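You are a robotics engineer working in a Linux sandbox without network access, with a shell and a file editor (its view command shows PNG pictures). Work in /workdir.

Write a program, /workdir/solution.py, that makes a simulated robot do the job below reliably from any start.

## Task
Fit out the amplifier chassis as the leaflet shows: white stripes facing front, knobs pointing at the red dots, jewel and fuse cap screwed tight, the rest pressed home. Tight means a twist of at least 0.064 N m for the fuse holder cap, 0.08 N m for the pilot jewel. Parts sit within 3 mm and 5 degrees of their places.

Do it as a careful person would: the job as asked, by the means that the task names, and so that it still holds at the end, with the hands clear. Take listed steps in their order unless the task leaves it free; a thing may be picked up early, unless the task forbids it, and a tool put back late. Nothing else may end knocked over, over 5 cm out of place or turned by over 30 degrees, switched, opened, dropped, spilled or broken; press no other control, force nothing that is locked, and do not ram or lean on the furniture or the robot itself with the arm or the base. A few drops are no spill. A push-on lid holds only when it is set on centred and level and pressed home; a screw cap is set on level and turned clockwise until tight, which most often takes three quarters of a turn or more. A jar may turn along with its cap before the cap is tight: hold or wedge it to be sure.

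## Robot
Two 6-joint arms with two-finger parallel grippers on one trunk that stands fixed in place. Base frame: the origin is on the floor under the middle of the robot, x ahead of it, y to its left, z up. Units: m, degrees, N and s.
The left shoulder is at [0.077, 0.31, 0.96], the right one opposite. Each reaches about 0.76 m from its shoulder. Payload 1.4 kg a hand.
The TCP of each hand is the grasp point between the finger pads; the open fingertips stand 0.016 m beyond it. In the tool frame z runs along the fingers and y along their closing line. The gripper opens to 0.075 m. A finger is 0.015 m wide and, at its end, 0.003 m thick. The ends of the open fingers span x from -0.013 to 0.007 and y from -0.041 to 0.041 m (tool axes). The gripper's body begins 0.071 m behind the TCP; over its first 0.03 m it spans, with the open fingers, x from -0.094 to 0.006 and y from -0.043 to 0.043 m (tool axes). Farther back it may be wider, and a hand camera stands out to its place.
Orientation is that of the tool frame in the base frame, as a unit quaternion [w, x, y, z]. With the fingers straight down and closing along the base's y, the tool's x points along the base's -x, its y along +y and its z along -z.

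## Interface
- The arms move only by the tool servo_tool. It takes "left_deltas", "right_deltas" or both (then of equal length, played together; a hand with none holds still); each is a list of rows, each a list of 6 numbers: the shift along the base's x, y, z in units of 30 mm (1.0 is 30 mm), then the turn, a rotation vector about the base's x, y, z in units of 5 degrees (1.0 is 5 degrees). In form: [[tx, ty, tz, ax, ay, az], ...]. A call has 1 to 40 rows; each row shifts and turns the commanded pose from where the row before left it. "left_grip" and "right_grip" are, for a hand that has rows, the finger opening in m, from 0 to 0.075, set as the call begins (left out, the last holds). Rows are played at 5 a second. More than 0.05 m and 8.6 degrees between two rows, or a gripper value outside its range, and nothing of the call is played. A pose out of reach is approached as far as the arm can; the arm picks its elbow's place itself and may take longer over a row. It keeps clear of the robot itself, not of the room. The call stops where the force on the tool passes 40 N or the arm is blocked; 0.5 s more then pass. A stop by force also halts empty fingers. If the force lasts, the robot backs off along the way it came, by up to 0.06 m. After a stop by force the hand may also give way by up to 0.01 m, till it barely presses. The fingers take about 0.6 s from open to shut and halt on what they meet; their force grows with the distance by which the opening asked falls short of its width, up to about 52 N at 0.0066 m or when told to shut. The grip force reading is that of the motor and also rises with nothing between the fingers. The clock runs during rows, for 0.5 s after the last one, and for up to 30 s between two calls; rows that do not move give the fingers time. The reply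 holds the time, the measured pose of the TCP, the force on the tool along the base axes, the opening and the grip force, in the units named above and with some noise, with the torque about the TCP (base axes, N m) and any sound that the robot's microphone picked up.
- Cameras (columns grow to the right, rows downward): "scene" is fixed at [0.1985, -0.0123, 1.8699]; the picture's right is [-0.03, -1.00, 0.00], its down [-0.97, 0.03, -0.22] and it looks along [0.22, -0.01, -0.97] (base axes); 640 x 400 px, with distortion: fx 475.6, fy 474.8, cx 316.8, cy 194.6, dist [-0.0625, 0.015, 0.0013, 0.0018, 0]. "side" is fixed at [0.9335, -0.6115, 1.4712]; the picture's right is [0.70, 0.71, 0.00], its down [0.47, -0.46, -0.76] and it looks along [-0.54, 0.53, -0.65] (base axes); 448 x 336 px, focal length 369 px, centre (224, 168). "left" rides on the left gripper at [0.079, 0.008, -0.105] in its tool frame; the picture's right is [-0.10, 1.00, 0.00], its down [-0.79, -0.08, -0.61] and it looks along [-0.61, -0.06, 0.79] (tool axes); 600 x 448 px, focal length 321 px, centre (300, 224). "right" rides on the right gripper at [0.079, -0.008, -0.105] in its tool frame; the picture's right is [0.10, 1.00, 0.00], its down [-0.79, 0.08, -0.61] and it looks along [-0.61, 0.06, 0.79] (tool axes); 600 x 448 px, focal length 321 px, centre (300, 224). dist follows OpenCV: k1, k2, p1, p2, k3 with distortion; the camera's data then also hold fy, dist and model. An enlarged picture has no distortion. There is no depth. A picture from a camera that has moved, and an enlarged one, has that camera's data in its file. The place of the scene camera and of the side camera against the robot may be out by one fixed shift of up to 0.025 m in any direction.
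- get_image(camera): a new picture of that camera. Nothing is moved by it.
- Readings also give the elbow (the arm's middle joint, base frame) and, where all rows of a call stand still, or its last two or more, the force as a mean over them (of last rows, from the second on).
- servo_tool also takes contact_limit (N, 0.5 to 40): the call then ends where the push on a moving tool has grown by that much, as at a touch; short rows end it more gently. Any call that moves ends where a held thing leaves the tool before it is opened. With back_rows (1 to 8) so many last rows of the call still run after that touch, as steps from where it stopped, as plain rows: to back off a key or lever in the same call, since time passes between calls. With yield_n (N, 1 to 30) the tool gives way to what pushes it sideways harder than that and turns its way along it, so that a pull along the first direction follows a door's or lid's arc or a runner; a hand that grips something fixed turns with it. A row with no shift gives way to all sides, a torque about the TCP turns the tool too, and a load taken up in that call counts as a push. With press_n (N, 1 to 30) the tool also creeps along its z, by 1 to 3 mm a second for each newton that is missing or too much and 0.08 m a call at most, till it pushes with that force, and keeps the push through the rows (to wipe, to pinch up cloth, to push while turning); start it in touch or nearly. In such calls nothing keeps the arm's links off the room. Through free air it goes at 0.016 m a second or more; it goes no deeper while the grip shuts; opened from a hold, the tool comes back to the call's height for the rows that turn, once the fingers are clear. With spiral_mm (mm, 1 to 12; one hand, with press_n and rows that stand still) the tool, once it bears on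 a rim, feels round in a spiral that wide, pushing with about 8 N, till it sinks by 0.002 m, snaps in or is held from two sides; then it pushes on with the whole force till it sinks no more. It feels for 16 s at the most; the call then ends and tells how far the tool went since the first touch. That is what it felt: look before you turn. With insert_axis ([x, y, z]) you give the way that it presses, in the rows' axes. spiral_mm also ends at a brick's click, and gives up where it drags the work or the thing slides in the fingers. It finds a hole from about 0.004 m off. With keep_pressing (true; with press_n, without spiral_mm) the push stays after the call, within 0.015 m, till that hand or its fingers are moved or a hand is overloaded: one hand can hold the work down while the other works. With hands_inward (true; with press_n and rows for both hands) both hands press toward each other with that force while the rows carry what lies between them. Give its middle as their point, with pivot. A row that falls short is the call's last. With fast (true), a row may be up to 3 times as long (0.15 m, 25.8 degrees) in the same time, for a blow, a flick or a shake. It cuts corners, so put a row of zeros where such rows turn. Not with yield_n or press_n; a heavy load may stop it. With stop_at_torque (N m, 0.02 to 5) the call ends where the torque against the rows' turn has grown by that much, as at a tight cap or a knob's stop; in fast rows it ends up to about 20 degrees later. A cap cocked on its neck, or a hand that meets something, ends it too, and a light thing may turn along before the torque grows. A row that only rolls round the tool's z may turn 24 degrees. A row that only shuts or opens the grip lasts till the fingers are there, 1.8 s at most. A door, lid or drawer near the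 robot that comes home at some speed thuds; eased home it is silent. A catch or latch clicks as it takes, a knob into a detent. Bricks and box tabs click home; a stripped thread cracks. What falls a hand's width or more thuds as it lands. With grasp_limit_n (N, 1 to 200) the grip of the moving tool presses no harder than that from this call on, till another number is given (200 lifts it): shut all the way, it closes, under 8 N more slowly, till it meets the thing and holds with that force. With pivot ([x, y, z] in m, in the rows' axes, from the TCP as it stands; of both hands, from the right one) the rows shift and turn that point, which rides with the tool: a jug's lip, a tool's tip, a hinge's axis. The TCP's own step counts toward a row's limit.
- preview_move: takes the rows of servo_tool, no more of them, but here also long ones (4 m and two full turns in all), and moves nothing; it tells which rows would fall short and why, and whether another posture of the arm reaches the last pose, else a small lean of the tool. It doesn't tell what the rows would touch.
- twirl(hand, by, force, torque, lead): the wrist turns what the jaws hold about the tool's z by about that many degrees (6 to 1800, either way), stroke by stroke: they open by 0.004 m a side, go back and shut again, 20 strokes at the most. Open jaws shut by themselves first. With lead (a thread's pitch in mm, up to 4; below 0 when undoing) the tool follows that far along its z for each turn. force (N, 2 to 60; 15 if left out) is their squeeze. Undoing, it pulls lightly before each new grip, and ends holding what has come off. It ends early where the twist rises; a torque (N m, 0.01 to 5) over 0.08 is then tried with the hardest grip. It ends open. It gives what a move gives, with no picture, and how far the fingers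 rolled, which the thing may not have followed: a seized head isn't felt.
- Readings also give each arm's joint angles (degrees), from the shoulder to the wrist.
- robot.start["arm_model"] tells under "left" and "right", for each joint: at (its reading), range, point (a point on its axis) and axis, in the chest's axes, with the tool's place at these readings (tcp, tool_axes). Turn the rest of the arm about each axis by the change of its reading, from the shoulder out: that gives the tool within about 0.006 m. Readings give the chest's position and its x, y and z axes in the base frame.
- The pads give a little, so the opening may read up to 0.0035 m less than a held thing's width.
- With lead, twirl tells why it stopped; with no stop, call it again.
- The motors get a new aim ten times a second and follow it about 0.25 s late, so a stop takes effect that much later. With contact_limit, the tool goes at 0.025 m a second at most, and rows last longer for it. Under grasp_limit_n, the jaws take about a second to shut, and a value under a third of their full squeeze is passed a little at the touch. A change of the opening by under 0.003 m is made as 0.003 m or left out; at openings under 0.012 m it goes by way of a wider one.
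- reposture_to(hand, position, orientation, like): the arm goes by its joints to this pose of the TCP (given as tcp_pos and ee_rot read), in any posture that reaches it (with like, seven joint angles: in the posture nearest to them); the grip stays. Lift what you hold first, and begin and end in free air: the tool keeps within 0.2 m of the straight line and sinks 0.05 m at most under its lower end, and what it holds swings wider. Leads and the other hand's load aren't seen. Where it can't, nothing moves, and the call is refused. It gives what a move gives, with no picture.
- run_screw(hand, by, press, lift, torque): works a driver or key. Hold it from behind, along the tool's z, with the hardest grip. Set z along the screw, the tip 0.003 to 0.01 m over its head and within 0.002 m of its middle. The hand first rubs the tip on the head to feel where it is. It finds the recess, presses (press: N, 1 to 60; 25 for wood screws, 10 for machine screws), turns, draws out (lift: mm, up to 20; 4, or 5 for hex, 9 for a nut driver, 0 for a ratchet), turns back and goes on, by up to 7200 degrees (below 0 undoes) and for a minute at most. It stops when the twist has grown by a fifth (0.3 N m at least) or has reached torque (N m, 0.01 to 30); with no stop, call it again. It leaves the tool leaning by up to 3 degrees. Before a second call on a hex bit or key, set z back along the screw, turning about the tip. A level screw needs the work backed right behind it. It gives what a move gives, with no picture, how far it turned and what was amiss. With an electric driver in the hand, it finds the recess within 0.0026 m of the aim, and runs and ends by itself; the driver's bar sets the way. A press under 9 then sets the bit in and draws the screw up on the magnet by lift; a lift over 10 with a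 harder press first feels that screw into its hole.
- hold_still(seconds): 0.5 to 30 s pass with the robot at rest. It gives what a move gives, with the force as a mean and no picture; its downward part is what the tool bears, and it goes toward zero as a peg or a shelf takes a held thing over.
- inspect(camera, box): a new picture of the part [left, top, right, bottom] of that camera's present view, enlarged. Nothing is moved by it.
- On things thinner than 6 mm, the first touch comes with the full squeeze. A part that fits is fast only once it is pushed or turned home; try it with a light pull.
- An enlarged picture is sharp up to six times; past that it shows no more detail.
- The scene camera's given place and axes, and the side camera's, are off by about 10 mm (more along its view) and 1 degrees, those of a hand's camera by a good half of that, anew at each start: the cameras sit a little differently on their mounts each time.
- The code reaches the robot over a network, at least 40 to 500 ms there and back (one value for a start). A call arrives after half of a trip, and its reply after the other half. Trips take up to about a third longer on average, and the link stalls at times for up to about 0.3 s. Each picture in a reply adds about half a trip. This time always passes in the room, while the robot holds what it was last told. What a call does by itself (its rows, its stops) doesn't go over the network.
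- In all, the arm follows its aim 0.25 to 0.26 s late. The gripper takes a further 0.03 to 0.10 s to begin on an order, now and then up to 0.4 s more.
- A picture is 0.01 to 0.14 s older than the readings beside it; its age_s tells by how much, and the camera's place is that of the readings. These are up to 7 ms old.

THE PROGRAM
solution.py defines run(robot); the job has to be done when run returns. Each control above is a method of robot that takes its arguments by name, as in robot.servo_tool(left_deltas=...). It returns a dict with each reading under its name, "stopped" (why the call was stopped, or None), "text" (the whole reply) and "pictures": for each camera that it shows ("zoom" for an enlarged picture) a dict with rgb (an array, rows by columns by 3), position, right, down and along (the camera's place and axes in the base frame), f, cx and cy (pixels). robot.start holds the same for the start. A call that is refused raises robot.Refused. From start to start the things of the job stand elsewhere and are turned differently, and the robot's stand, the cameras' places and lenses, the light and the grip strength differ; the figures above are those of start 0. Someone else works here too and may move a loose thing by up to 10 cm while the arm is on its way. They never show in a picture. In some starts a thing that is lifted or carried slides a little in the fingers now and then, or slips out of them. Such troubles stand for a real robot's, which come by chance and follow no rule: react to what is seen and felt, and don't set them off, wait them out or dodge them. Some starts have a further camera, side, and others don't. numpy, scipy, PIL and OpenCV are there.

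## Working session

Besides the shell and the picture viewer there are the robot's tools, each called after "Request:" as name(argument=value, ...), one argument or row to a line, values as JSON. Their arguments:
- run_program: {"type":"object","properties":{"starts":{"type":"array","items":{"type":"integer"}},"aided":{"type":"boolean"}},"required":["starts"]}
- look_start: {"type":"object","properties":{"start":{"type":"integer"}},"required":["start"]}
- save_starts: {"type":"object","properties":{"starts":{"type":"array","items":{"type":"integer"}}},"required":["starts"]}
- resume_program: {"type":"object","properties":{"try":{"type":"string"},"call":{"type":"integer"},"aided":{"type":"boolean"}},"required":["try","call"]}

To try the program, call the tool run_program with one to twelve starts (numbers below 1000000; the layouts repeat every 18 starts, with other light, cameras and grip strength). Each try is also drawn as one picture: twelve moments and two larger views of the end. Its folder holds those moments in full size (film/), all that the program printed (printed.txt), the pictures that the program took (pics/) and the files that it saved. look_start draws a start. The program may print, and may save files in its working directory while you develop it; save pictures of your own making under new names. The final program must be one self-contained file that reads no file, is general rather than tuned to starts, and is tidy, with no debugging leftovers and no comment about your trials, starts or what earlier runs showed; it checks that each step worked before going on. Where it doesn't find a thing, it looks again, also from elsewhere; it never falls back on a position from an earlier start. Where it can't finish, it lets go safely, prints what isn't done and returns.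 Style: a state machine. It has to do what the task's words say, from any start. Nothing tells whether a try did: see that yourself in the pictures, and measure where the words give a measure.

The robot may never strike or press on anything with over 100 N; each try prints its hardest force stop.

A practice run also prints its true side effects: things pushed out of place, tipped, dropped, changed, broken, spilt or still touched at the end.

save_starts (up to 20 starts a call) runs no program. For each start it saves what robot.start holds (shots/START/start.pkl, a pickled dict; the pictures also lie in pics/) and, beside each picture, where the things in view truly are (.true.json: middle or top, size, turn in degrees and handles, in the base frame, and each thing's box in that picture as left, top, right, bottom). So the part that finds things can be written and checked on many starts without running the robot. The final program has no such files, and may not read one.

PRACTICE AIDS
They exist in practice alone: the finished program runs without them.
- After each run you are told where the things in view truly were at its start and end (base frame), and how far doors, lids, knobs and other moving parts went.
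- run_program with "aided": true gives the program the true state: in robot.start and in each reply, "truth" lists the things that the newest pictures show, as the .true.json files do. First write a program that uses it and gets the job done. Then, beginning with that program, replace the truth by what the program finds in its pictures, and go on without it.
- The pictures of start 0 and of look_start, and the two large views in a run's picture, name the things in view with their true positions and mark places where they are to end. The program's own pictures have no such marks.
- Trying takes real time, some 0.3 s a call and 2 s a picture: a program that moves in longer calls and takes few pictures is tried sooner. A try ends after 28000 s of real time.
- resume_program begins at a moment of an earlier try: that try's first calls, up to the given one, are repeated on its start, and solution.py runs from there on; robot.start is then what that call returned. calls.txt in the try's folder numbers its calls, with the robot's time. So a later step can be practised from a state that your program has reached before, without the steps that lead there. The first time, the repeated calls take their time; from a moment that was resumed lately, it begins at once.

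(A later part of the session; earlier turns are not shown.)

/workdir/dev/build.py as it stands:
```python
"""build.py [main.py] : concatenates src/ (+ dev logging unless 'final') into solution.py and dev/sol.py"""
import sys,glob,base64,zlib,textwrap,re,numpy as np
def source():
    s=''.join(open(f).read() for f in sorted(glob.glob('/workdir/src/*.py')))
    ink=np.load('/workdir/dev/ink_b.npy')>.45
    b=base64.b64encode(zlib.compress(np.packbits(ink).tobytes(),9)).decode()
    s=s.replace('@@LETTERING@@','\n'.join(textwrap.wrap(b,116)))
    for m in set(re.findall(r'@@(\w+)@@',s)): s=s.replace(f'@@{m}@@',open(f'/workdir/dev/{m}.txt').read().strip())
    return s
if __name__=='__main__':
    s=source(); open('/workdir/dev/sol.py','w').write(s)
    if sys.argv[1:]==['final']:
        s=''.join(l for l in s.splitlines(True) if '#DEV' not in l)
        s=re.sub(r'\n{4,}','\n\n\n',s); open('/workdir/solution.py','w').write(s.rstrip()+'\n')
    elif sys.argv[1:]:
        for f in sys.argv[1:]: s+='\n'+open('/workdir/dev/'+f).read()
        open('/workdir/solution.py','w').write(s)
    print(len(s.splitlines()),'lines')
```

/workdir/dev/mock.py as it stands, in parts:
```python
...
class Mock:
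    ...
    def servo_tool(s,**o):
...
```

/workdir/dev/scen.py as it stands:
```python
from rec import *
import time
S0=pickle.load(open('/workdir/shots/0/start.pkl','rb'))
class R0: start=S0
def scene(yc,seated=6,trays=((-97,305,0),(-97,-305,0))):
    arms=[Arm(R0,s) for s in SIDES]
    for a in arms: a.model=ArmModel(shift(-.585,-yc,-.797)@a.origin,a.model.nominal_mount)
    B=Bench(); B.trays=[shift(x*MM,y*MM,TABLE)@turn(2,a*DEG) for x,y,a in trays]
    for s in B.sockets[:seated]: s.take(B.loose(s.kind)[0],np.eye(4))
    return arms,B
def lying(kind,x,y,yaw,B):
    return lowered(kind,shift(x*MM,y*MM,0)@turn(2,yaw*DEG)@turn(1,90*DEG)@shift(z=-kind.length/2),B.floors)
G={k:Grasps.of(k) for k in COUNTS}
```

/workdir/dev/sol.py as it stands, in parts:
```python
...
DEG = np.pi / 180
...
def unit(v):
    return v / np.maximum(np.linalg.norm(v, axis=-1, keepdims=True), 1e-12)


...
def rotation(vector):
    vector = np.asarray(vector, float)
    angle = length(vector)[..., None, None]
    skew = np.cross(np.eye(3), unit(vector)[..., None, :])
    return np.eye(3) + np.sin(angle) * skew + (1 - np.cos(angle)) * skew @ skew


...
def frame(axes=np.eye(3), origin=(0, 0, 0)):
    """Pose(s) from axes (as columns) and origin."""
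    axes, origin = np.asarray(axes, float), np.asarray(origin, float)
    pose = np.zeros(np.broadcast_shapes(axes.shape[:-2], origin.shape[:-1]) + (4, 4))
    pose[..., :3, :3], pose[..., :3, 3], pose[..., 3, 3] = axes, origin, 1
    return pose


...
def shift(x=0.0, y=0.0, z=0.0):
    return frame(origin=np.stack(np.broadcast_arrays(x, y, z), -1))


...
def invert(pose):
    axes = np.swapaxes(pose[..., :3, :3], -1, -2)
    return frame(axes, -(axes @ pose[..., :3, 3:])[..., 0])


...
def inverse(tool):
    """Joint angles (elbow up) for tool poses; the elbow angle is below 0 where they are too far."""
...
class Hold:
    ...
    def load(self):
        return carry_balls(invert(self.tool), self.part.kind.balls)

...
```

View /workdir/dev/v/a.png

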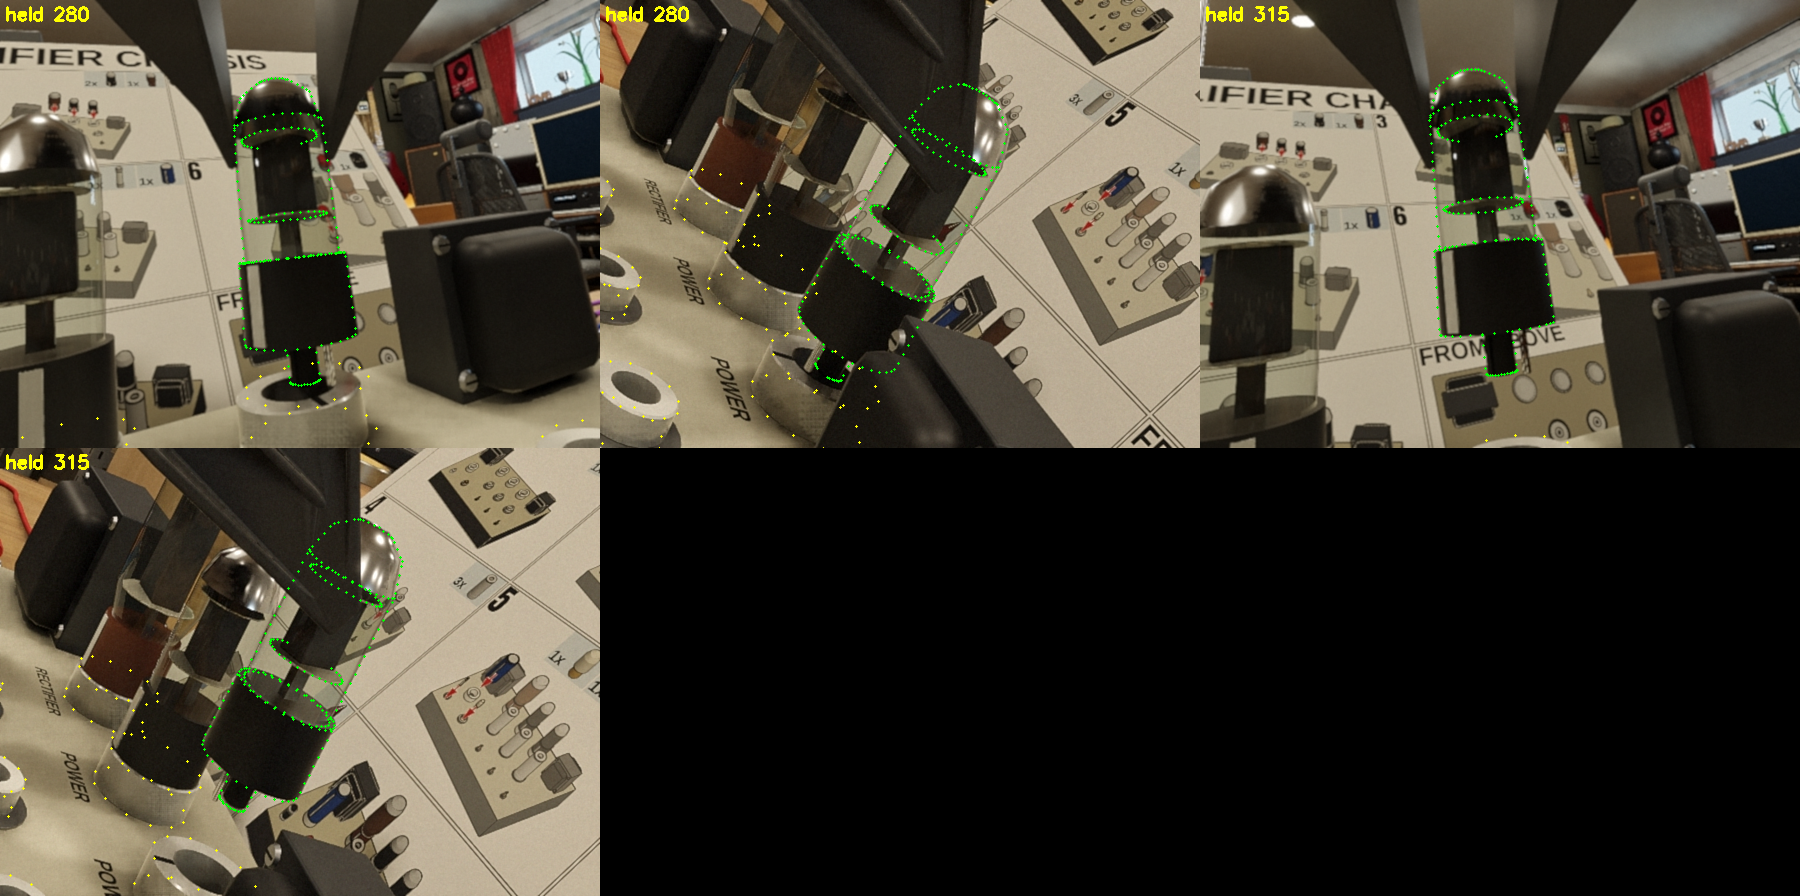

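```bash
cd /workdir; cat > solution.py <<'E'
import numpy as np, cv2
def run(robot):
    print(robot.start['text'][:1500])
    ims=[]
    for cam in ('scene','side','left'):
        try: ims.append(cv2.resize(robot.get_image(camera=cam)['pictures'][cam]['rgb'],(640,440)))
        except Exception as e: print(cam,e)
    cv2.imwrite('views.png',np.hstack(ims)[...,::-1])
    for k in range(3):
        r=robot.servo_tool(left_deltas=[[0,0,.5,0,0,0]]+[[0]*6]*3)
        print(r['left_tcp_pos'],r['left_ft_force'],r['left_joint angles'],r['stopped'])
E
```

```text
(no output)
```

Request:
resume_program(
  try="039_start143",
  call=276,
)

```text
start 143: the program ran to its end; ended at 390 s after 6 calls; force stops 0; side effects: ta power0 is still touched; picture: runs/040_start143/film.png
truly, at the start (base frame, m): rectifier tube middle [0.6, 0.386, 0.758], turned -25.0 degrees; power tube middle [0.666, 0.196, 0.756], turned 80.0 degrees; power tube middle [0.503, 0.21, 0.791], turned -90.0 degrees; preamp tube middle [0.496, 0.363, 0.75], turned 166.0 degrees; preamp tube middle [0.332, 0.187, 0.75], turned 168.0 degrees; preamp tube middle [0.375, 0.372, 0.75], turned 93.0 degrees; tube shield middle [0.678, -0.265, 0.754], turned -140.0 degrees; tube shield middle [0.572, -0.326, 0.77], turned -96.0 degrees; tube shield middle [0.384, -0.559, 0.754], turned -108.0 degrees; can capacitor middle [0.503, 0.3, 0.786], turned -90.0 degrees; pilot bulb middle [0.456, -0.376, 0.76], turned -94.0 degrees; fuse holder cap middle [0.382, -0.312, 0.766], turned 124.0 degrees; pilot jewel middle [0.395, -0.397, 0.772], turned -94.0 degrees; pointer knob middle [0.524, -0.3, 0.765], turned -94.0 degrees; pointer knob middle [0.52, -0.36, 0.765], turned -94.0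 degrees; pointer knob middle [0.516, -0.42, 0.765], turned -94.0 degrees
truly, at the end (base frame, m): rectifier tube middle [0.645, 0.0, 0.854], turned -89.0 degrees; power tube middle [0.64, -0.124, 0.869], turned -155.0 degrees; power tube middle [0.645, -0.062, 0.844], turned -90.0 degrees; preamp tube middle [0.496, 0.363, 0.75], turned 166.0 degrees; preamp tube middle [0.332, 0.187, 0.75], turned 168.0 degrees; preamp tube middle [0.375, 0.372, 0.75], turned 93.0 degrees; tube shield middle [0.678, -0.265, 0.754], turned -140.0 degrees; tube shield middle [0.572, -0.326, 0.77], turned -96.0 degrees; tube shield middle [0.384, -0.559, 0.754], turned -108.0 degrees; can capacitor middle [0.503, 0.3, 0.786], turned -90.0 degrees; fuse holder cap middle [0.382, -0.312, 0.766], turned 124.0 degrees; pilot jewel middle [0.395, -0.397, 0.772], turned -94.0 degrees; pointer knob middle [0.524, -0.3, 0.765], turned -94.0 degrees; pointer knob middle [0.52, -0.36, 0.765], turned -94.0 degrees; pointer knob middle [0.516, -0.42, 0.765], turned -94.0 degrees; amplifier chassis middle [0.585, -0.05, 0.8], turned -90.0 degrees
t: 385.9
left_tcp_pos: [0.6386, -0.1233, 0.8842]
left_ee_rot: [0.526, 0.149, 0.835, -0.069]
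left_ft_force: [13.3, -13.0, 6.4]
left_wrist_torque: [0.04, 0.06, 0.02]
left_grip_width: 0.0273
left_gripper_force: 51.5
left_joint angles: [40.4, 85.6, 0.0, 6.5, 25.7, 110.4, 7.8]
left_elbow: [0.276, 0.1161, 0.98]
right_tcp_pos: [0.1186, -0.6376, 1.0894]
right_ee_rot: [0.239, 0.613, 0.726, -0.201]
right_ft_force: [0.4, 0.3, -0.9]
right_wrist_torque: [0.01, 0.01, -0.01]
right_grip_width: 0.0385
right_gripper_force: 0.1
right_joint angles: [-80.1, -4.7, 0.0, 88.6, 59.7, 90.1, 0.3]
right_elbow: [0.0599, -0.298, 1.2231]
left joints allow a turn about the tool's z of: [120.0, -110.0]
chest position: [-0.0001, -0.0002, 0.9599]
chest axes: [[1.0, 0.0, 0.0], [0.0, 1.0, 0.0], [0.0, 0.0, 1.0]]
[0.6383, -0.1225, 0.8848] [12.6, -11.4, 3.3] [40.3, 85.4, 0.0, 6.5, 26.1, 110.3, 7.8] None
[0.6351, -0.12, 0.8862] [11.3, -9.6, 0.3] [40.3, 84.9, 0.0, 6.5, 28.0, 109.9, 7.8] None
[0.6337, -0.1184, 0.9002] [12.4, -10.7, 1.1] [40.1, 83.3, 0.0, 6.4, 29.7, 109.3, 7.6] None
```

```bash
cd /workdir; cat src/10_kin.py | sed -n 1,136p; python3 - <<'E'
import pickle
s=pickle.load(open('shots/0/start.pkl','rb'))
for k,j in enumerate(s['arm_model']['left']['joints']): print(k,j)
E
```

```text
# ---------------------------------------------------------------------------------------------
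# Kinematics of one arm, from the point where its first axis is level with the shoulder
# ---------------------------------------------------------------------------------------------

SHOULDER, UPPER_ARM, WRIST, PALM, TCP_OFFSET = 0.02, 0.264, 0.074, 0.1663, 0.044
FOREARM, FOREARM_CRANK = np.hypot(0.245, 0.06), np.arctan2(0.06, 0.245)
# Joints: swivel, shoulder, elbow (0 = stretched), wrist pitch, wrist yaw, roll.
JOINT_LOW = np.array([-110, -40, 0, -88, -88, -118]) * DEG
JOINT_HIGH = np.array([110, 118, 161, 88, 88, 118]) * DEG
STIFFNESS = np.array([80, 80, 80, 10, 10, 10])
MOST_GIVE = np.array([10, 11, 10, 11, 11, 11]) * DEG


def link_frames(q):
    """Frames of the six links and of the tool for joint angles q."""
    swivel = turn(2, q[..., 0])
    upper = swivel @ shift(x=SHOULDER) @ turn(1, q[..., 1])
    fore = upper @ shift(z=UPPER_ARM) @ turn(1, q[..., 2])
    pitch = fore @ shift(z=FOREARM) @ turn(1, q[..., 3] + FOREARM_CRANK)
    yaw = pitch @ shift(z=WRIST) @ turn(0, -q[..., 4])
    roll = yaw @ turn(2, q[..., 5])
    return swivel, upper, fore, pitch, yaw, roll, roll @ shift(TCP_OFFSET, 0, PALM)


def forward(q):
    return link_frames(q)[-1]


def inverse(tool):
    """Joint angles (elbow up) for tool poses; the elbow angle is below 0 where they are too far."""
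    x, z = tool[..., :3, 0], tool[..., :3, 2]
    centre = tool[..., :3, 3] - PALM * z - TCP_OFFSET * x
    swivel = np.arctan2(centre[..., 1], centre[..., 0])
    out = np.stack([np.cos(swivel), np.sin(swivel), 0 * swivel], -1)
    dip = np.arctan2(-z[..., 2], (z * out).sum(-1))
    yaw = np.arcsin(np.clip(out[..., 0] * z[..., 1] - out[..., 1] * z[..., 0], -1, 1))
    reach = np.hypot(centre[..., 0], centre[..., 1]) - WRIST * np.cos(dip) - SHOULDER
    height = centre[..., 2] + WRIST * np.sin(dip)
    cosine = (reach ** 2 + height ** 2 - UPPER_ARM ** 2 - FOREARM ** 2) / (2 * UPPER_ARM * FOREARM)
    elbow = np.where(cosine > 1, 1 - cosine, np.arccos(np.clip(cosine, -1, 1)))
    shoulder = np.arctan2(reach, height) - np.arctan2(FOREARM * np.sin(elbow), UPPER_ARM + FOREARM * np.cos(elbow))
    pitch = wrap(dip + np.pi / 2 - shoulder - elbow - FOREARM_CRANK)
    level = -out * np.sin(dip)[..., None] - UP * np.cos(dip)[..., None]
    roll = np.arctan2((np.cross(level, x) * z).sum(-1), (level * x).sum(-1))
    return np.stack([swivel, shoulder, elbow, pitch, yaw, roll], -1)


def jacobian(q):
    """The tool's shift and turn (rows) for a turn of each joint (columns)."""
    *links, tool = link_frames(q)
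    axes = [links[0][..., :3, 2], *[link[..., :3, 1] for link in links[1:4]], -links[4][..., :3, 0], links[5][..., :3, 2]]
    return np.stack([np.concatenate([np.cross(axis, (tool - link)[..., :3, 3]), axis], -1)
                     for axis, link in zip(axes, links)], -1)


def joint_room(q):
    """The least angle between the joints and their limits; a nearly stretched elbow counts as one."""
    room = np.minimum(q - JOINT_LOW, JOINT_HIGH - q)
    room[..., 2] = np.minimum((q[..., 2] - 8 * DEG) / 2, room[..., 2])
    room[..., 4] -= 8 * DEG
    return room.min(-1)


def gravity_torques(q):
    """Rough torque of the links' weight on each joint, in N m."""
    links = link_frames(q)
    weights = [(1, 13.0, (0, 0, 0.13)), (2, 10.0, (0, 0, 0.125)), (3, 4.4, (0, 0, 0.037)),
               (4, 4.0, (0, 0, 0.02)), (5, 6.4, (0.004, 0, 0.07))]
    axes = [links[0][..., :3, 2], *[link[..., :3, 1] for link in links[1:4]], -links[4][..., :3, 0], links[5][..., :3, 2]]
    torques = np.zeros(q.shape)
    for link, weight, centre in weights:
        at = carry(links[link], centre)
        for joint in range(1, link + 1):
            lever = at - links[joint][..., :3, 3]
            torques[..., joint] += weight * (lever[..., 0] * axes[joint][..., 1] - lever[..., 1] * axes[joint][..., 0])
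    return torques


class ArmModel:
    """How the true arm differs from its readings, fitted to sightings of the chassis.

    The 30 numbers: the arm's base, the joints' zeros, the camera's mount, the joints' give under
    the arm's weight and their play under it.
    """
    MEAN = np.r_[np.zeros(18), np.array([0, .07, 0, .3, .25, 0, 0, 0, 0, .04, .07, .14]) * DEG]
    SPREAD = np.r_[.04, .04, .03, np.array([1.2, 1.2, 2.5, 1.2, 1, 1, 1.5, 2, 2]) * DEG, .003, .003, .005,
                   np.array([.5, .5, .5, .001, .03, .05, .15, .2, .001, .001, .001, .001, .03, .04, .05]) * DEG]
    BACKLASH = np.array([.095, 0, 0, 0, .03, .02]) * DEG

    def __init__(self, base, mount):
        self.nominal_base, self.nominal_mount = base, mount
        self.values = self.MEAN.copy()
        self.sightings = []

    @property
    def base(self):
        return self.nominal_base @ nudge(self.values[:6])

    @property
    def mount(self):
        return self.nominal_mount @ nudge(self.values[12:18])

    def joint_error(self, torques):
        return self.values[6:12] + self.values[18:24] * torques + self.values[24:] * np.tanh(torques / .05)

    def tool(self, q, lag=0.0):
        """True tool pose at the motor angles q, the links lagging by `lag` within their backlash."""
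        return self.base @ forward(q - lag + self.joint_error(gravity_torques(q)))

    def motor_angles(self, tool, exact=True):
        q = inverse(invert(self.base) @ tool)
        rough = q - self.values[6:12]
        return q - self.joint_error(gravity_torques(rough)) if exact else rough

    def reframe(self, motion):
        """Takes the model over into another frame."""
        self.nominal_base = motion @ self.nominal_base
        self.sightings = [(q, torques, seen @ invert(motion), weight) for q, torques, seen, weight in self.sightings]

    def learn(self, q, lag, camera, covariance):
        """Takes in a true pose of the hand camera, with its covariance in the camera's own axes."""
        noise = np.diag(np.r_[[.3 * MM] * 3, [.05 * DEG] * 3] ** 2)
        weight = np.linalg.cholesky(np.linalg.inv(covariance + noise)).T
        self.sightings.append((q - lag, gravity_torques(q), invert(camera), weight))
        angles, torques, seen, weights = map(np.array, zip(*self.sightings[:16], *self.sightings[16:][-50:]))

        def misfit(scaled):
            self.values = self.MEAN + scaled * self.SPREAD
            off = seen @ self.base @ forward(angles + self.joint_error(torques)) @ self.mount
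            six = np.c_[off[:, :3, 3], (off[:, [2, 0, 1], [1, 2, 0]] - off[:, [1, 2, 0], [2, 0, 1]]) / 2]
            errors = (weights @ six[..., None]).ravel()
            return np.r_[errors / (1 + (errors / 3) ** 2) ** .25, scaled]

        misfit(least_squares(misfit, (self.values - self.MEAN) / self.SPREAD, max_nfev=12, ftol=1e-3).x)

Traceback (most recent call last):
  File "<stdin>", line 3, in <module>
KeyError: 'joints'
```

```bash
cd /workdir/dev; python3 - <<'E'
from scen import *
def rd(p,qt):
    w,*ax=qt; return frame(rotation(unit(np.array(ax))*2*np.arctan2(np.linalg.norm(ax),w)),p)
o=shift(.06,.3,.96)
print(inverse(invert(o)@rd([0.6386,-0.1233,0.8842],[0.526,0.149,0.835,-0.069]))/DEG)
print(inverse(invert(o)@rd(S0['left_tcp_pos'],S0['left_ee_rot']))/DEG,S0['left_joint angles'])
am=S0['arm_model']['left']; print({k:v for k,v in am.items()} if isinstance(am,dict) else am)
E
grep -h 'shove' ../runs/039_start1*/trace.txt | awk '{print $NF}' | sort -n | uniq -c | head -8
```

```text
[-40.375  78.408   7.501  18.158  20.378  -7.771]
[29.77   4.526 83.995 77.377  0.597 29.657] [-29.8, 4.5, 0.0, 97.8, 77.3, 90.6, -29.7]
{'at': [-29.78, 4.46, 0.01, 97.85, 77.29, 90.62, -29.68], 'range': [[-148.0, 173.0], [-88.0, 118.0], [0.0, 0.0], [2.0, 175.0], [-88.0, 88.0], [2.0, 178.0], [-118.0, 118.0]], 'point': [[0.06, 0.3, -0.0409], [0.0774, 0.3099, 0.0], [0.0774, 0.3099, 0.0], [0.0952, 0.3201, 0.2632], [0.314, 0.4453, 0.2696], [0.3488, 0.4652, 0.1959], [0.3145, 0.4461, 0.1603]], 'axis': [[0.0, 0.0, -1.0], [-0.4966, 0.868, 0.0], [0.0, 0.0, 0.0], [-0.4966, 0.868, 0.0], [-0.4966, 0.868, 0.0], [0.8679, 0.4966, 0.0071], [-0.0008, -0.0129, 0.9999]], 'slides': [False, False, False, False, False, False, False], 'tcp': [0.2706, 0.4477, 0.0293], 'tool_axes': [[-1.0, -0.0017, -0.0008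], [-0.0017, 0.9999, 0.0129], [0.0008, 0.0129, -0.9999]]}
      2 6
      3 7
      8 8
      1 9
      8 10
     17 11
     24 12
     23 13
```

```bash
cd /workdir; show(){ grep -v -E 'vantage|bearings|drift' runs/039_start$1/trace.txt | grep -B$3 -A$4 -E "^!!.*#$2 " | cut -c1-175; echo; }; show 143 474 9 4; show 143 684 9 4; show 137 294 11 8; show 146 715 16 3
```

```text
    approach 36 off [-0.6 -1.5  1.7 -0.1  0.3 -0. ]
    approach 23 off [ 1.6 -0.2  1.2  0.3 -0.6  0. ]
    approach 11 off [-1.   0.2  0.5 -0.1  0.1 -0. ]
    approach 0 off [ 0.2  0.7 -0.  -0.1  0.   0.1]
  grip 20.3 of 20.6 off [ 0.4  0.8 -0.  -0.1  0.   0. ]
== put_down preamp tube #470 t=678
    approach 20 off [ 0.9 -0.5  3.2 -0.2 -0.2  0.2]
    approach 11 off [ 0.5  0.2  1.4  0.  -0.1  0.1]
    approach 4 off [ 0.1  0.2  8.1  0.  -0.1  0.1]
!! Trouble something is in the hand's way #474 
== recover preamp tube #474 t=684
== survey preamp tube #476 t=687
  gone preamp tube e0.03 c0.04 s1.00
  search preamp tube [-212.7   42.5  -47.2] ax [-0.87  0.5  -0.02] e0.34 c0.47 s1.00 ERR [0.3 0.5 0.8] tilt 91/90 yaw 60.0

    approach 11 off [ 1.4 -3.6  0.5  0.1  0.1 -0.3]
    approach 0 off [-0.4  0.7  1.9  0.3  0.1 -0.2]
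  grip 24.5 of 26.8 off [ 3.5  0.9  2.   0.1 -0.8 -0.1]
== put_down tube shield #678 t=984
    approach 20 off [-0.6  0.1  3.3  0.   0.1 -0.1]
    approach 11 off [ 0.3  0.8 -0.3  0.2 -0.1  0.1]
    approach 4 off [ 0.1  0.7  3.3  0.2 -0.1  0.1]
    approach 0 off [ 0.2  0.6  7.1  0.2 -0.   0. ]
    approach -2 off [ 0.1  0.6  8.9  0.2 -0.  -0. ]
!! Trouble something is in the hand's way #684 
== recover tube shield #684 t=992
== survey tube shield #686 t=995
  gone tube shield e0.05 c0.38 s1.00
  search tube shield [-168.8   -4.2  -44. ] ax [-1.    0.04  0.02] e0.19 c0.67 s1.00 ERR [-0.8  0.8  1. ] tilt 89/90 yaw -92.0

== inspect power tube #282 t=421
  seated power tube [ 59.  -73.9  48.2] ax [-0.02  0.    1.  ] e0.28 c0.79 s0.99 moved [-1.   0.1  1.7] 1d ERR [-1.   0.1  1.2] tilt 1/0 yaw -157.0
  stripe 0.04 at 22.0
  angle 140.0
== fasten power tube #285 t=423
  stroke -95 of -140 right slant 49 [-0.  1. 67.]
    approach 36 off [-0.7 -1.9  2.9  0.  -0.1  0.1]
    approach 23 off [-0.6  0.5  0.1 -0.  -0.   0.3]
    approach 11 off [-0.7  0.1 -0.8 -0.1 -0.2 -0.2]
    approach 0 off [ 1.8  1.   0.   0.1 -0.1 -0.1]
  grip 40.1 of 28.4 off [-2.7  0.1 -8.3 -0.2  1.1 -0.1]
!! Trouble the fingers missed the part #294 
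== recover power tube #294 t=439
== survey power tube #296 t=442
== inspect power tube #305 t=447
  seated power tube [ 58.8 -74.4  47.7] ax [-0.02 -0.    1.  ] e0.41 c0.86 s0.99 moved [-1.2 -0.4  0.9] 1d ERR [-1.2 -0.4  0.7] tilt 1/0 yaw -157.0
  on rim power tube [ 63.8 -73.8  59. ] ax [-0.    0.03  1.  ] e0.11 c0.71 s1.00 moved [ 3.8  0.2 12.2] 2d ERR [ 3.8  0.2 12. ] tilt 2/0 yaw -157.0
  stripe 0.19 at 70.5
  angle 140.0
== fasten power tube #308 t=455

    approach 13 off [-1.   0.9  2.  -0.4 -0.2  0.3]
    approach 7 off [-0.3  0.1 -1.1  0.  -0.  -0.1]
    approach 4 off [-0.7  0.1 -1.3  0.   0.3 -0.1]
    rubbed [-0.9 -0.2] [-5.3  0.  -8.3]
  felt [-5.3  0.  47.7]
  held tube shield [  -5.  -106.6   78.9] ax [-0.03 -0.02  1.  ] e0.18 c0.02 s0.98 moved [ 1.9  0.2 -0. ] 3d ERR [-0.   1.4 -0.1] tilt 2/2 yaw 136.0
  bead 0.9
  held tube shield [  -6.8 -106.7  102.9] ax [-0.02 -0.    1.  ] e0.21 c0.02 s0.98 moved [ 0.1  0.1 -0. ] 0d ERR [0.2 1.3 0.9] tilt 1/1 yaw 136.0
  bead 1.0
    approach 13 off [-0.4 -0.4  2.3 -0.1  0.2  0.2]
    approach 7 off [-0.1 -0.7 -0.6  0.2 -0.1 -0.2]
    approach 4 off [ 0.2 -0.4  0.4  0.2 -0.1 -0.2]
    rubbed [ 0.8 -0.5] [ -6.6  -0.7 -12.4]
  felt [-6.6 -0.7 43.6]
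  held tube shield [  -5.1 -106.6   74.6] ax [-0.06  0.    1.  ] e0.20 c0.04 s0.97 moved [ 3.   0.3 -0.1] 6d ERR [ 0.9  0.4 -0.4] tilt 4/4 yaw 136.0
  bead 0.7
!! Trouble the part does not go in #715 
== recover tube shield #715 t=1054
== put_down tube shield #718 t=1060
    approach 20 off [ 0.8 -1.   1.2 -0.4  0.2 -0.5]
```

```bash
cd /workdir; show(){ grep -v -E 'vantage|bearings|drift|approach (36|23|20|11|4|-2)' runs/039_start$1/trace.txt | grep -B$3 -A$4 -E "^!!.*#$2 " | cut -c1-175; echo; }; show 141 658 8 75 | grep -v -E '^== (survey|choose|recover)'
```

```text
plan pilot bulb [-131. -336.  -38.] right slant 42 tool [-7.  0. 27.] roll 0.00 start 0.66 total 1.58 direct
== pick pilot bulb #643 t=1028
  refit pilot bulb [-130.5 -336.3  -38. ] ax [0. 0. 1.] e0.48 c0.95 s0.89 moved [0.2 0.  0. ] 0d ERR [ 0.5 -0.3  0. ] tilt 0/0 yaw -87.0
  seen pilot bulb [-130.9 -336.   -37.6] ax [0. 0. 1.] e0.52 c0.91 s0.73 moved [-0.4  0.4  0.4] 0d ERR [0.1 0.  0.4] tilt 0/0 yaw -87.0
    approach 0 off [ 0.5  1.3  0.5 -0.  -0.3  0.1]
  grip 10.2 of 12.0 off [ 0.6 -0.8  0.   0.1 -0.2  0. ]
== seat pilot bulb #653 t=1046
  held pilot bulb [-59.2  72.6  46.1] ax [-0.08 -0.07  0.99] e0.32 c-0.58 s0.87 moved [ 0.2 -0.2  1.5] 6d ERR [-0.2  0.6  0.1] tilt 6/0 yaw -10.0
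!! Trouble the part can't go in as it is held #658 
== put_down pilot bulb #661 t=1062
    approach 0 off [-0.1 -0.3  1.4 -0.1  0.  -0. ]
  refit pilot bulb [-209.2 -101.3  -45. ] ax [0. 0. 1.] e0.40 c0.57 s1.00 moved [ 0.8 -1.3  0. ] 0d ERR [-0.2 -0.3  0. ] tilt 0/0 yaw 30.0
  seen pilot bulb [-209.2 -101.3  -45. ] ax [ 0. -0.  1.] e0.39 c0.56 s1.00 moved [ 0. -0. -0.] 0d ERR [-0.2 -0.3 -0. ] tilt 0/0 yaw 30.0
plan pilot bulb [-209. -101.  -45.] left slant 7 tool [-1.  0. 26.] roll 0.00 start 0.18 total 0.71 direct
== pick pilot bulb #679 t=1079
  refit pilot bulb [-209.  -100.7  -45. ] ax [0. 0. 1.] e0.42 c0.69 s1.00 moved [0.2 0.6 0. ] 0d ERR [-0.   0.3  0. ] tilt 0/0 yaw 30.0
  seen pilot bulb [-208.9 -100.6  -44.7] ax [-0.01 -0.01  1.  ] e0.58 c0.87 s1.00 moved [0.1 0.1 0.3] 1d ERR [0.1 0.4 0.3] tilt 1/0 yaw 30.0
    approach 0 off [ 0.8 -0.2  1.1  0.2 -0.   0.3]
  grip 10.5 of 12.0 off [ 0.1  1.3 -1.   0.3  0.  -0. ]
== seat pilot bulb #689 t=1100
  held pilot bulb [-62.8  73.7  46.1] ax [-0.    0.01  1.  ] e0.20 c-0.57 s0.80 moved [-0.4 -0.3  0.3] 1d ERR [ 0.2 -0.3  0.1] tilt 1/1 yaw 50.0
    approach 13 off [ 0.2 -1.4  2.9 -0.6 -0.1 -0.3]
    approach 7 off [-0.3  0.4 -0.2  0.   0.1  0.2]
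    rubbed [0. 0.] [-0.9  1.4 -7.7]
  felt [-0.9  1.4  2.3]
  held pilot bulb [-62.8  75.5  14.8] ax [ 0.01 -0.03  1.  ] e0.49 c-0.70 s0.70 moved [-0.2  0.  -0.4] 1d ERR [-0.8  0.5 -0.2] tilt 2/1 yaw 51.0
== fasten pilot bulb #701 t=1121
  shove 16 lean [0. 0.] give [-0.   5.4  2.9  0.8 -6.2  0.1] room 16
    pressed z 4.7
  shove 21 lean [0. 0.] give [-0.   7.1  3.9  1.  -8.1  0.1] room 16
    pressed z 2.3
  shove 26 lean [0. 0.] give [ -0.1   8.8   4.8   1.3 -10.1   0.2] room 16
    pressed z 2.0
  shove 31 lean [0.   0.05] give [  0.4  10.6   5.8   2.6 -10.6  -0. ] room 16
    pressed z 2.5
  shove 36 lean [0.05 0.05] give [  0.7  12.1   6.4   0.6 -11.4   0.3] room 16
    pressed z 2.2
  shove 41 lean [0.05 0.05] give [  0.8  13.8   7.3   0.7 -13.    0.3] room 16
    stopped stopped in row 7 (left hand): the arm was blocked (hand on something outside); the commanded pose is now the measured one
    pull rise 8.9
== inspect pilot bulb #712 t=1141
  seated pilot bulb [-62.   74.9  15.4] ax [-0. -0.  1.] e0.14 c-0.52 s0.83 moved [-0.  -0.1  0.4] 0d ERR [ 72.  -39.1  67.4] tilt 0/90 yaw -138.0
  on rim pilot bulb [-62.4  74.8  22.9] ax [-0.  0.  1.] e0.10 c-0.40 s1.00 moved [-0.4 -0.2  7.9] 0d ERR [ 71.6 -39.2  74.9] tilt 0/90 yaw -138.0
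  angle 0.0
== fasten pilot bulb #715 t=1145
  stroke 0 of 0 left slant 14 [-2.  2. 30.]
    approach 0 off [ 0.7  1.8 -1.2  0.1  0.1  0.2]
  grip 0.0 of 12.0 off [-0.8 -1.1 -2.9 -0.2  0.2  0. ]
!! Trouble the fingers missed the part #724 
== inspect pilot bulb #735 t=1169
  seated pilot bulb [-62.   74.8  15.1] ax [-0. -0.  1.] e0.12 c-0.25 s0.83 moved [-0.  -0.2  0.4] 0d ERR [ 72.  -39.2  67.1] tilt 0/90 yaw -138.0
  on rim pilot bulb [-62.5  74.5  22.9] ax [-0. -0.  1.] e0.10 c-0.18 s1.00 moved [-0.5 -0.5  8.3] 0d ERR [ 71.5 -39.5  74.9] tilt 0/90 yaw -138.0
  angle 0.0
== fasten pilot bulb #738 t=1176
  stroke 0 of 0 left slant 28 [ 0.  5. 29.]
    approach 0 off [ 0.3  0.5  0.8 -0.  -0.1 -0.4]
  grip 0.0 of 12.0 off [ 0.2  0.4 -0.3 -0.   0.1 -0.5]
!! Trouble the fingers missed the part #744 
== inspect pilot bulb #755 t=1194
  seated pilot bulb [-62.   75.   15.1] ax [-0. -0.  1.] e0.13 c-0.31 s0.83 moved [-0.   0.   0.6] 0d ERR [ 72.  -39.   67.1] tilt 0/90 yaw -138.0
  on rim pilot bulb [-62.5  74.9  22.9] ax [-0.  0.  1.] e0.10 c-0.25 s1.00 moved [-0.5 -0.1  8.4] 0d ERR [ 71.5 -39.1  74.9] tilt 0/90 yaw -138.0
  angle 0.0
== fasten pilot bulb #758 t=1201
  stroke 0 of 0 left slant 28 [-5. -1. 29.]
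    approach 0 off [-0.7 -0.7  0.  -0.1  0.1  0. ]
  grip 0.0 of 12.0 off [-0.7 -0.7  0.  -0.1  0.1  0. ]
!! Trouble the fingers missed the part #764 
== inspect pilot bulb #775 t=1219
  seated pilot bulb [-62.   74.9  15.4] ax [-0. -0.  1.] e0.14 c-0.36 s0.83 moved [-0.  -0.1  0.8] 0d ERR [ 72.  -39.1  67.4] tilt 0/90 yaw -138.0
  on rim pilot bulb [-62.2  74.8  22.9] ax [-0.  0.  1.] e0.11 c-0.32 s1.00 moved [-0.2 -0.2  8.4] 0d ERR [ 71.8 -39.2  74.9] tilt 0/90 yaw -138.0
  gone pilot bulb e0.28 c-0.66 s0.90
  search pilot bulb [-133.5  113.5  -52. ] ax [-0.61  0.8   0.  ] e0.44 c0.48 s1.00 ERR [ 0.5 -0.5  0. ] tilt 90/90 yaw -138.0
  refit pilot bulb [-133.3  113.7  -52. ] ax [-0.65  0.76 -0.  ] e0.47 c0.47 s1.00 moved [0.2 0.2 0. ] 3d ERR [ 0.7 -0.3  0. ] tilt 90/90 yaw -138.0
```

```bash
cd /workdir; for r in runs/03[4589]_start*; do awk -v r=$r '/^plan/{p=$0} /held /{h=$0} /^!!.*(can.t go in|does not go in)/{print substr(r,6), substr($0,12,22), substr(p,6,130); print "      ", substr(h,1,140)}' $r/trace.txt; done | cut -c1-200 | head -60; cat runs/03[4589]_start*/trace.txt | grep '^plan.*direct' | awk '{for(i=1;i<=NF;i++){if($i=="start")s=$(i+1); if($i=="total")t=$(i+1)}; d=t-s; h[int(d*2)/2]++} END{for(k in h)print k,h[k]}' | sort -n | tr '\n' ';'
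```

```text
034_start107 the part does not go i tube shield [ -13. -276.  -28.] right slant 49 tool [-8.  0. 59.] roll -0.00 start 0.45 total 2.24 direct
         held tube shield [-23.1 -45.8  31.3] ax [0.07 0.01 1.  ] e0.45 c0.89 s0.99 moved [ 0.3 -0.1 -0.4] 1d ERR [ 7.9 -6.8 -2.7] tilt 4/21 yaw 13
034_start107 the part can't go in a pilot bulb [-128. -326.  -38.] right slant 28 tool [-5.  0. 29.] roll 0.00 start 0.59 total 1.34 direct
       !! Trouble the part can't go in as it is held #854
034_start108 the part can't go in a preamp tube [ 51. 407. -48.] left slant 80 tool [-13.   0.  40.] roll -0.50 start 3.57 total 6.13 direct
       !! Trouble the part can't go in as it is held #479
034_start110 the part can't go in a pilot bulb [-132. -326.  -38.] right slant 28 tool [-5.  0. 29.] roll 0.00 start 0.59 total 1.28 direct
       !! Trouble the part can't go in as it is held #681
035_start118 the part can't go in a pilot jewel [-179. -363.  -30.] right slant 70 tool [-6.  0. 13.] roll 0.00 start 0.90 total 2.02 direct
       !! Trouble the part can't go in as it is held #1050 
035_start120 the part can't go in a pilot bulb [-132. -327.  -38.] right slant 28 tool [-5.  0. 29.] roll 0.00 start 0.59 total 1.28 direct
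       !! Trouble the part can't go in as it is held #768 
035_start123 the part can't go in a tube shield [ 112. -253.  -44.] right slant 80 tool [-10.   0.  54.] roll 0.50 start 3.20 total 4.88 direct
       !! Trouble the part can't go in as it is held #720 
038_start127 the part can't go in a pilot jewel [-179. -333.  -30.] right slant 42 tool [-7.  0. 18.] roll -0.00 start 0.56 total 2.01 direct
       !! Trouble the part can't go in as it is held #913 
039_start139 the part can't go in a rectifier tube [-135.  421.  -39.] left slant 49 tool [-5.  0. 74.] roll -0.00 start 0.62 total 2.87 direct
       !! Trouble the part can't go in as it is held #71 
039_start141 the part can't go in a pilot bulb [-131. -336.  -38.] right slant 42 tool [-7.  0. 27.] roll 0.00 start 0.66 total 1.58 direct
       !! Trouble the part can't go in as it is held #658 
039_start142 the part can't go in a pilot bulb [-122. -325.  -38.] right slant 42 tool [-7.  0. 27.] roll 0.00 start 0.66 total 1.59 direct
       !! Trouble the part can't go in as it is held #686 
039_start142 the part can't go in a pilot bulb [-207. -150.  -45.] left slant 7 tool [-1.  0. 26.] roll 0.00 start 0.20 total 0.72 direct
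       !! Trouble the part can't go in as it is held #723 
039_start143 the part can't go in a power tube [-162.  -13.  -42.] left slant 70 tool [-9.  0. 69.] roll 0.17 start 0.61 total 3.13 direct
       !! Trouble the part can't go in as it is held #315 
039_start144 the part can't go in a tube shield [  11. -280.  -27.] right slant 56 tool [-5.  0. 55.] roll -0.00 start 0.22 total 2.86 direct
       !! Trouble the part can't go in as it is held #604 
039_start146 the part does not go i tube shield [ 100. -297.  -44.] right slant 80 tool [-10.   0.  54.] roll 0.50 start 3.10 total 4.80 direct
         held tube shield [  -5.1 -106.6   74.6] ax [-0.06  0.    1.  ] e0.20 c0.04 s0.97 moved [ 3.   0.3 -0.1] 6d ERR [ 0.9  0.4 -0.4] tilt 4/4 y
0 144;0.5 519;1 141;1.5 37;2 12;2.5 9;3 5;
```

```bash
cd /workdir && wc -l src/*.py && python3 dev/build.py final && wc -l solution.py && diff -rq src dev/src_039 | head
```

```text
   120 src/00_head.py
   136 src/10_kin.py
   209 src/20_view.py
   108 src/30_room.py
   168 src/40_parts.py
   326 src/45_sight.py
   318 src/50_robot.py
   247 src/55_bench.py
   184 src/58_hold.py
   227 src/60_plan.py
   492 src/70_job.py
  2535 total
2518 lines
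2518 solution.py
```

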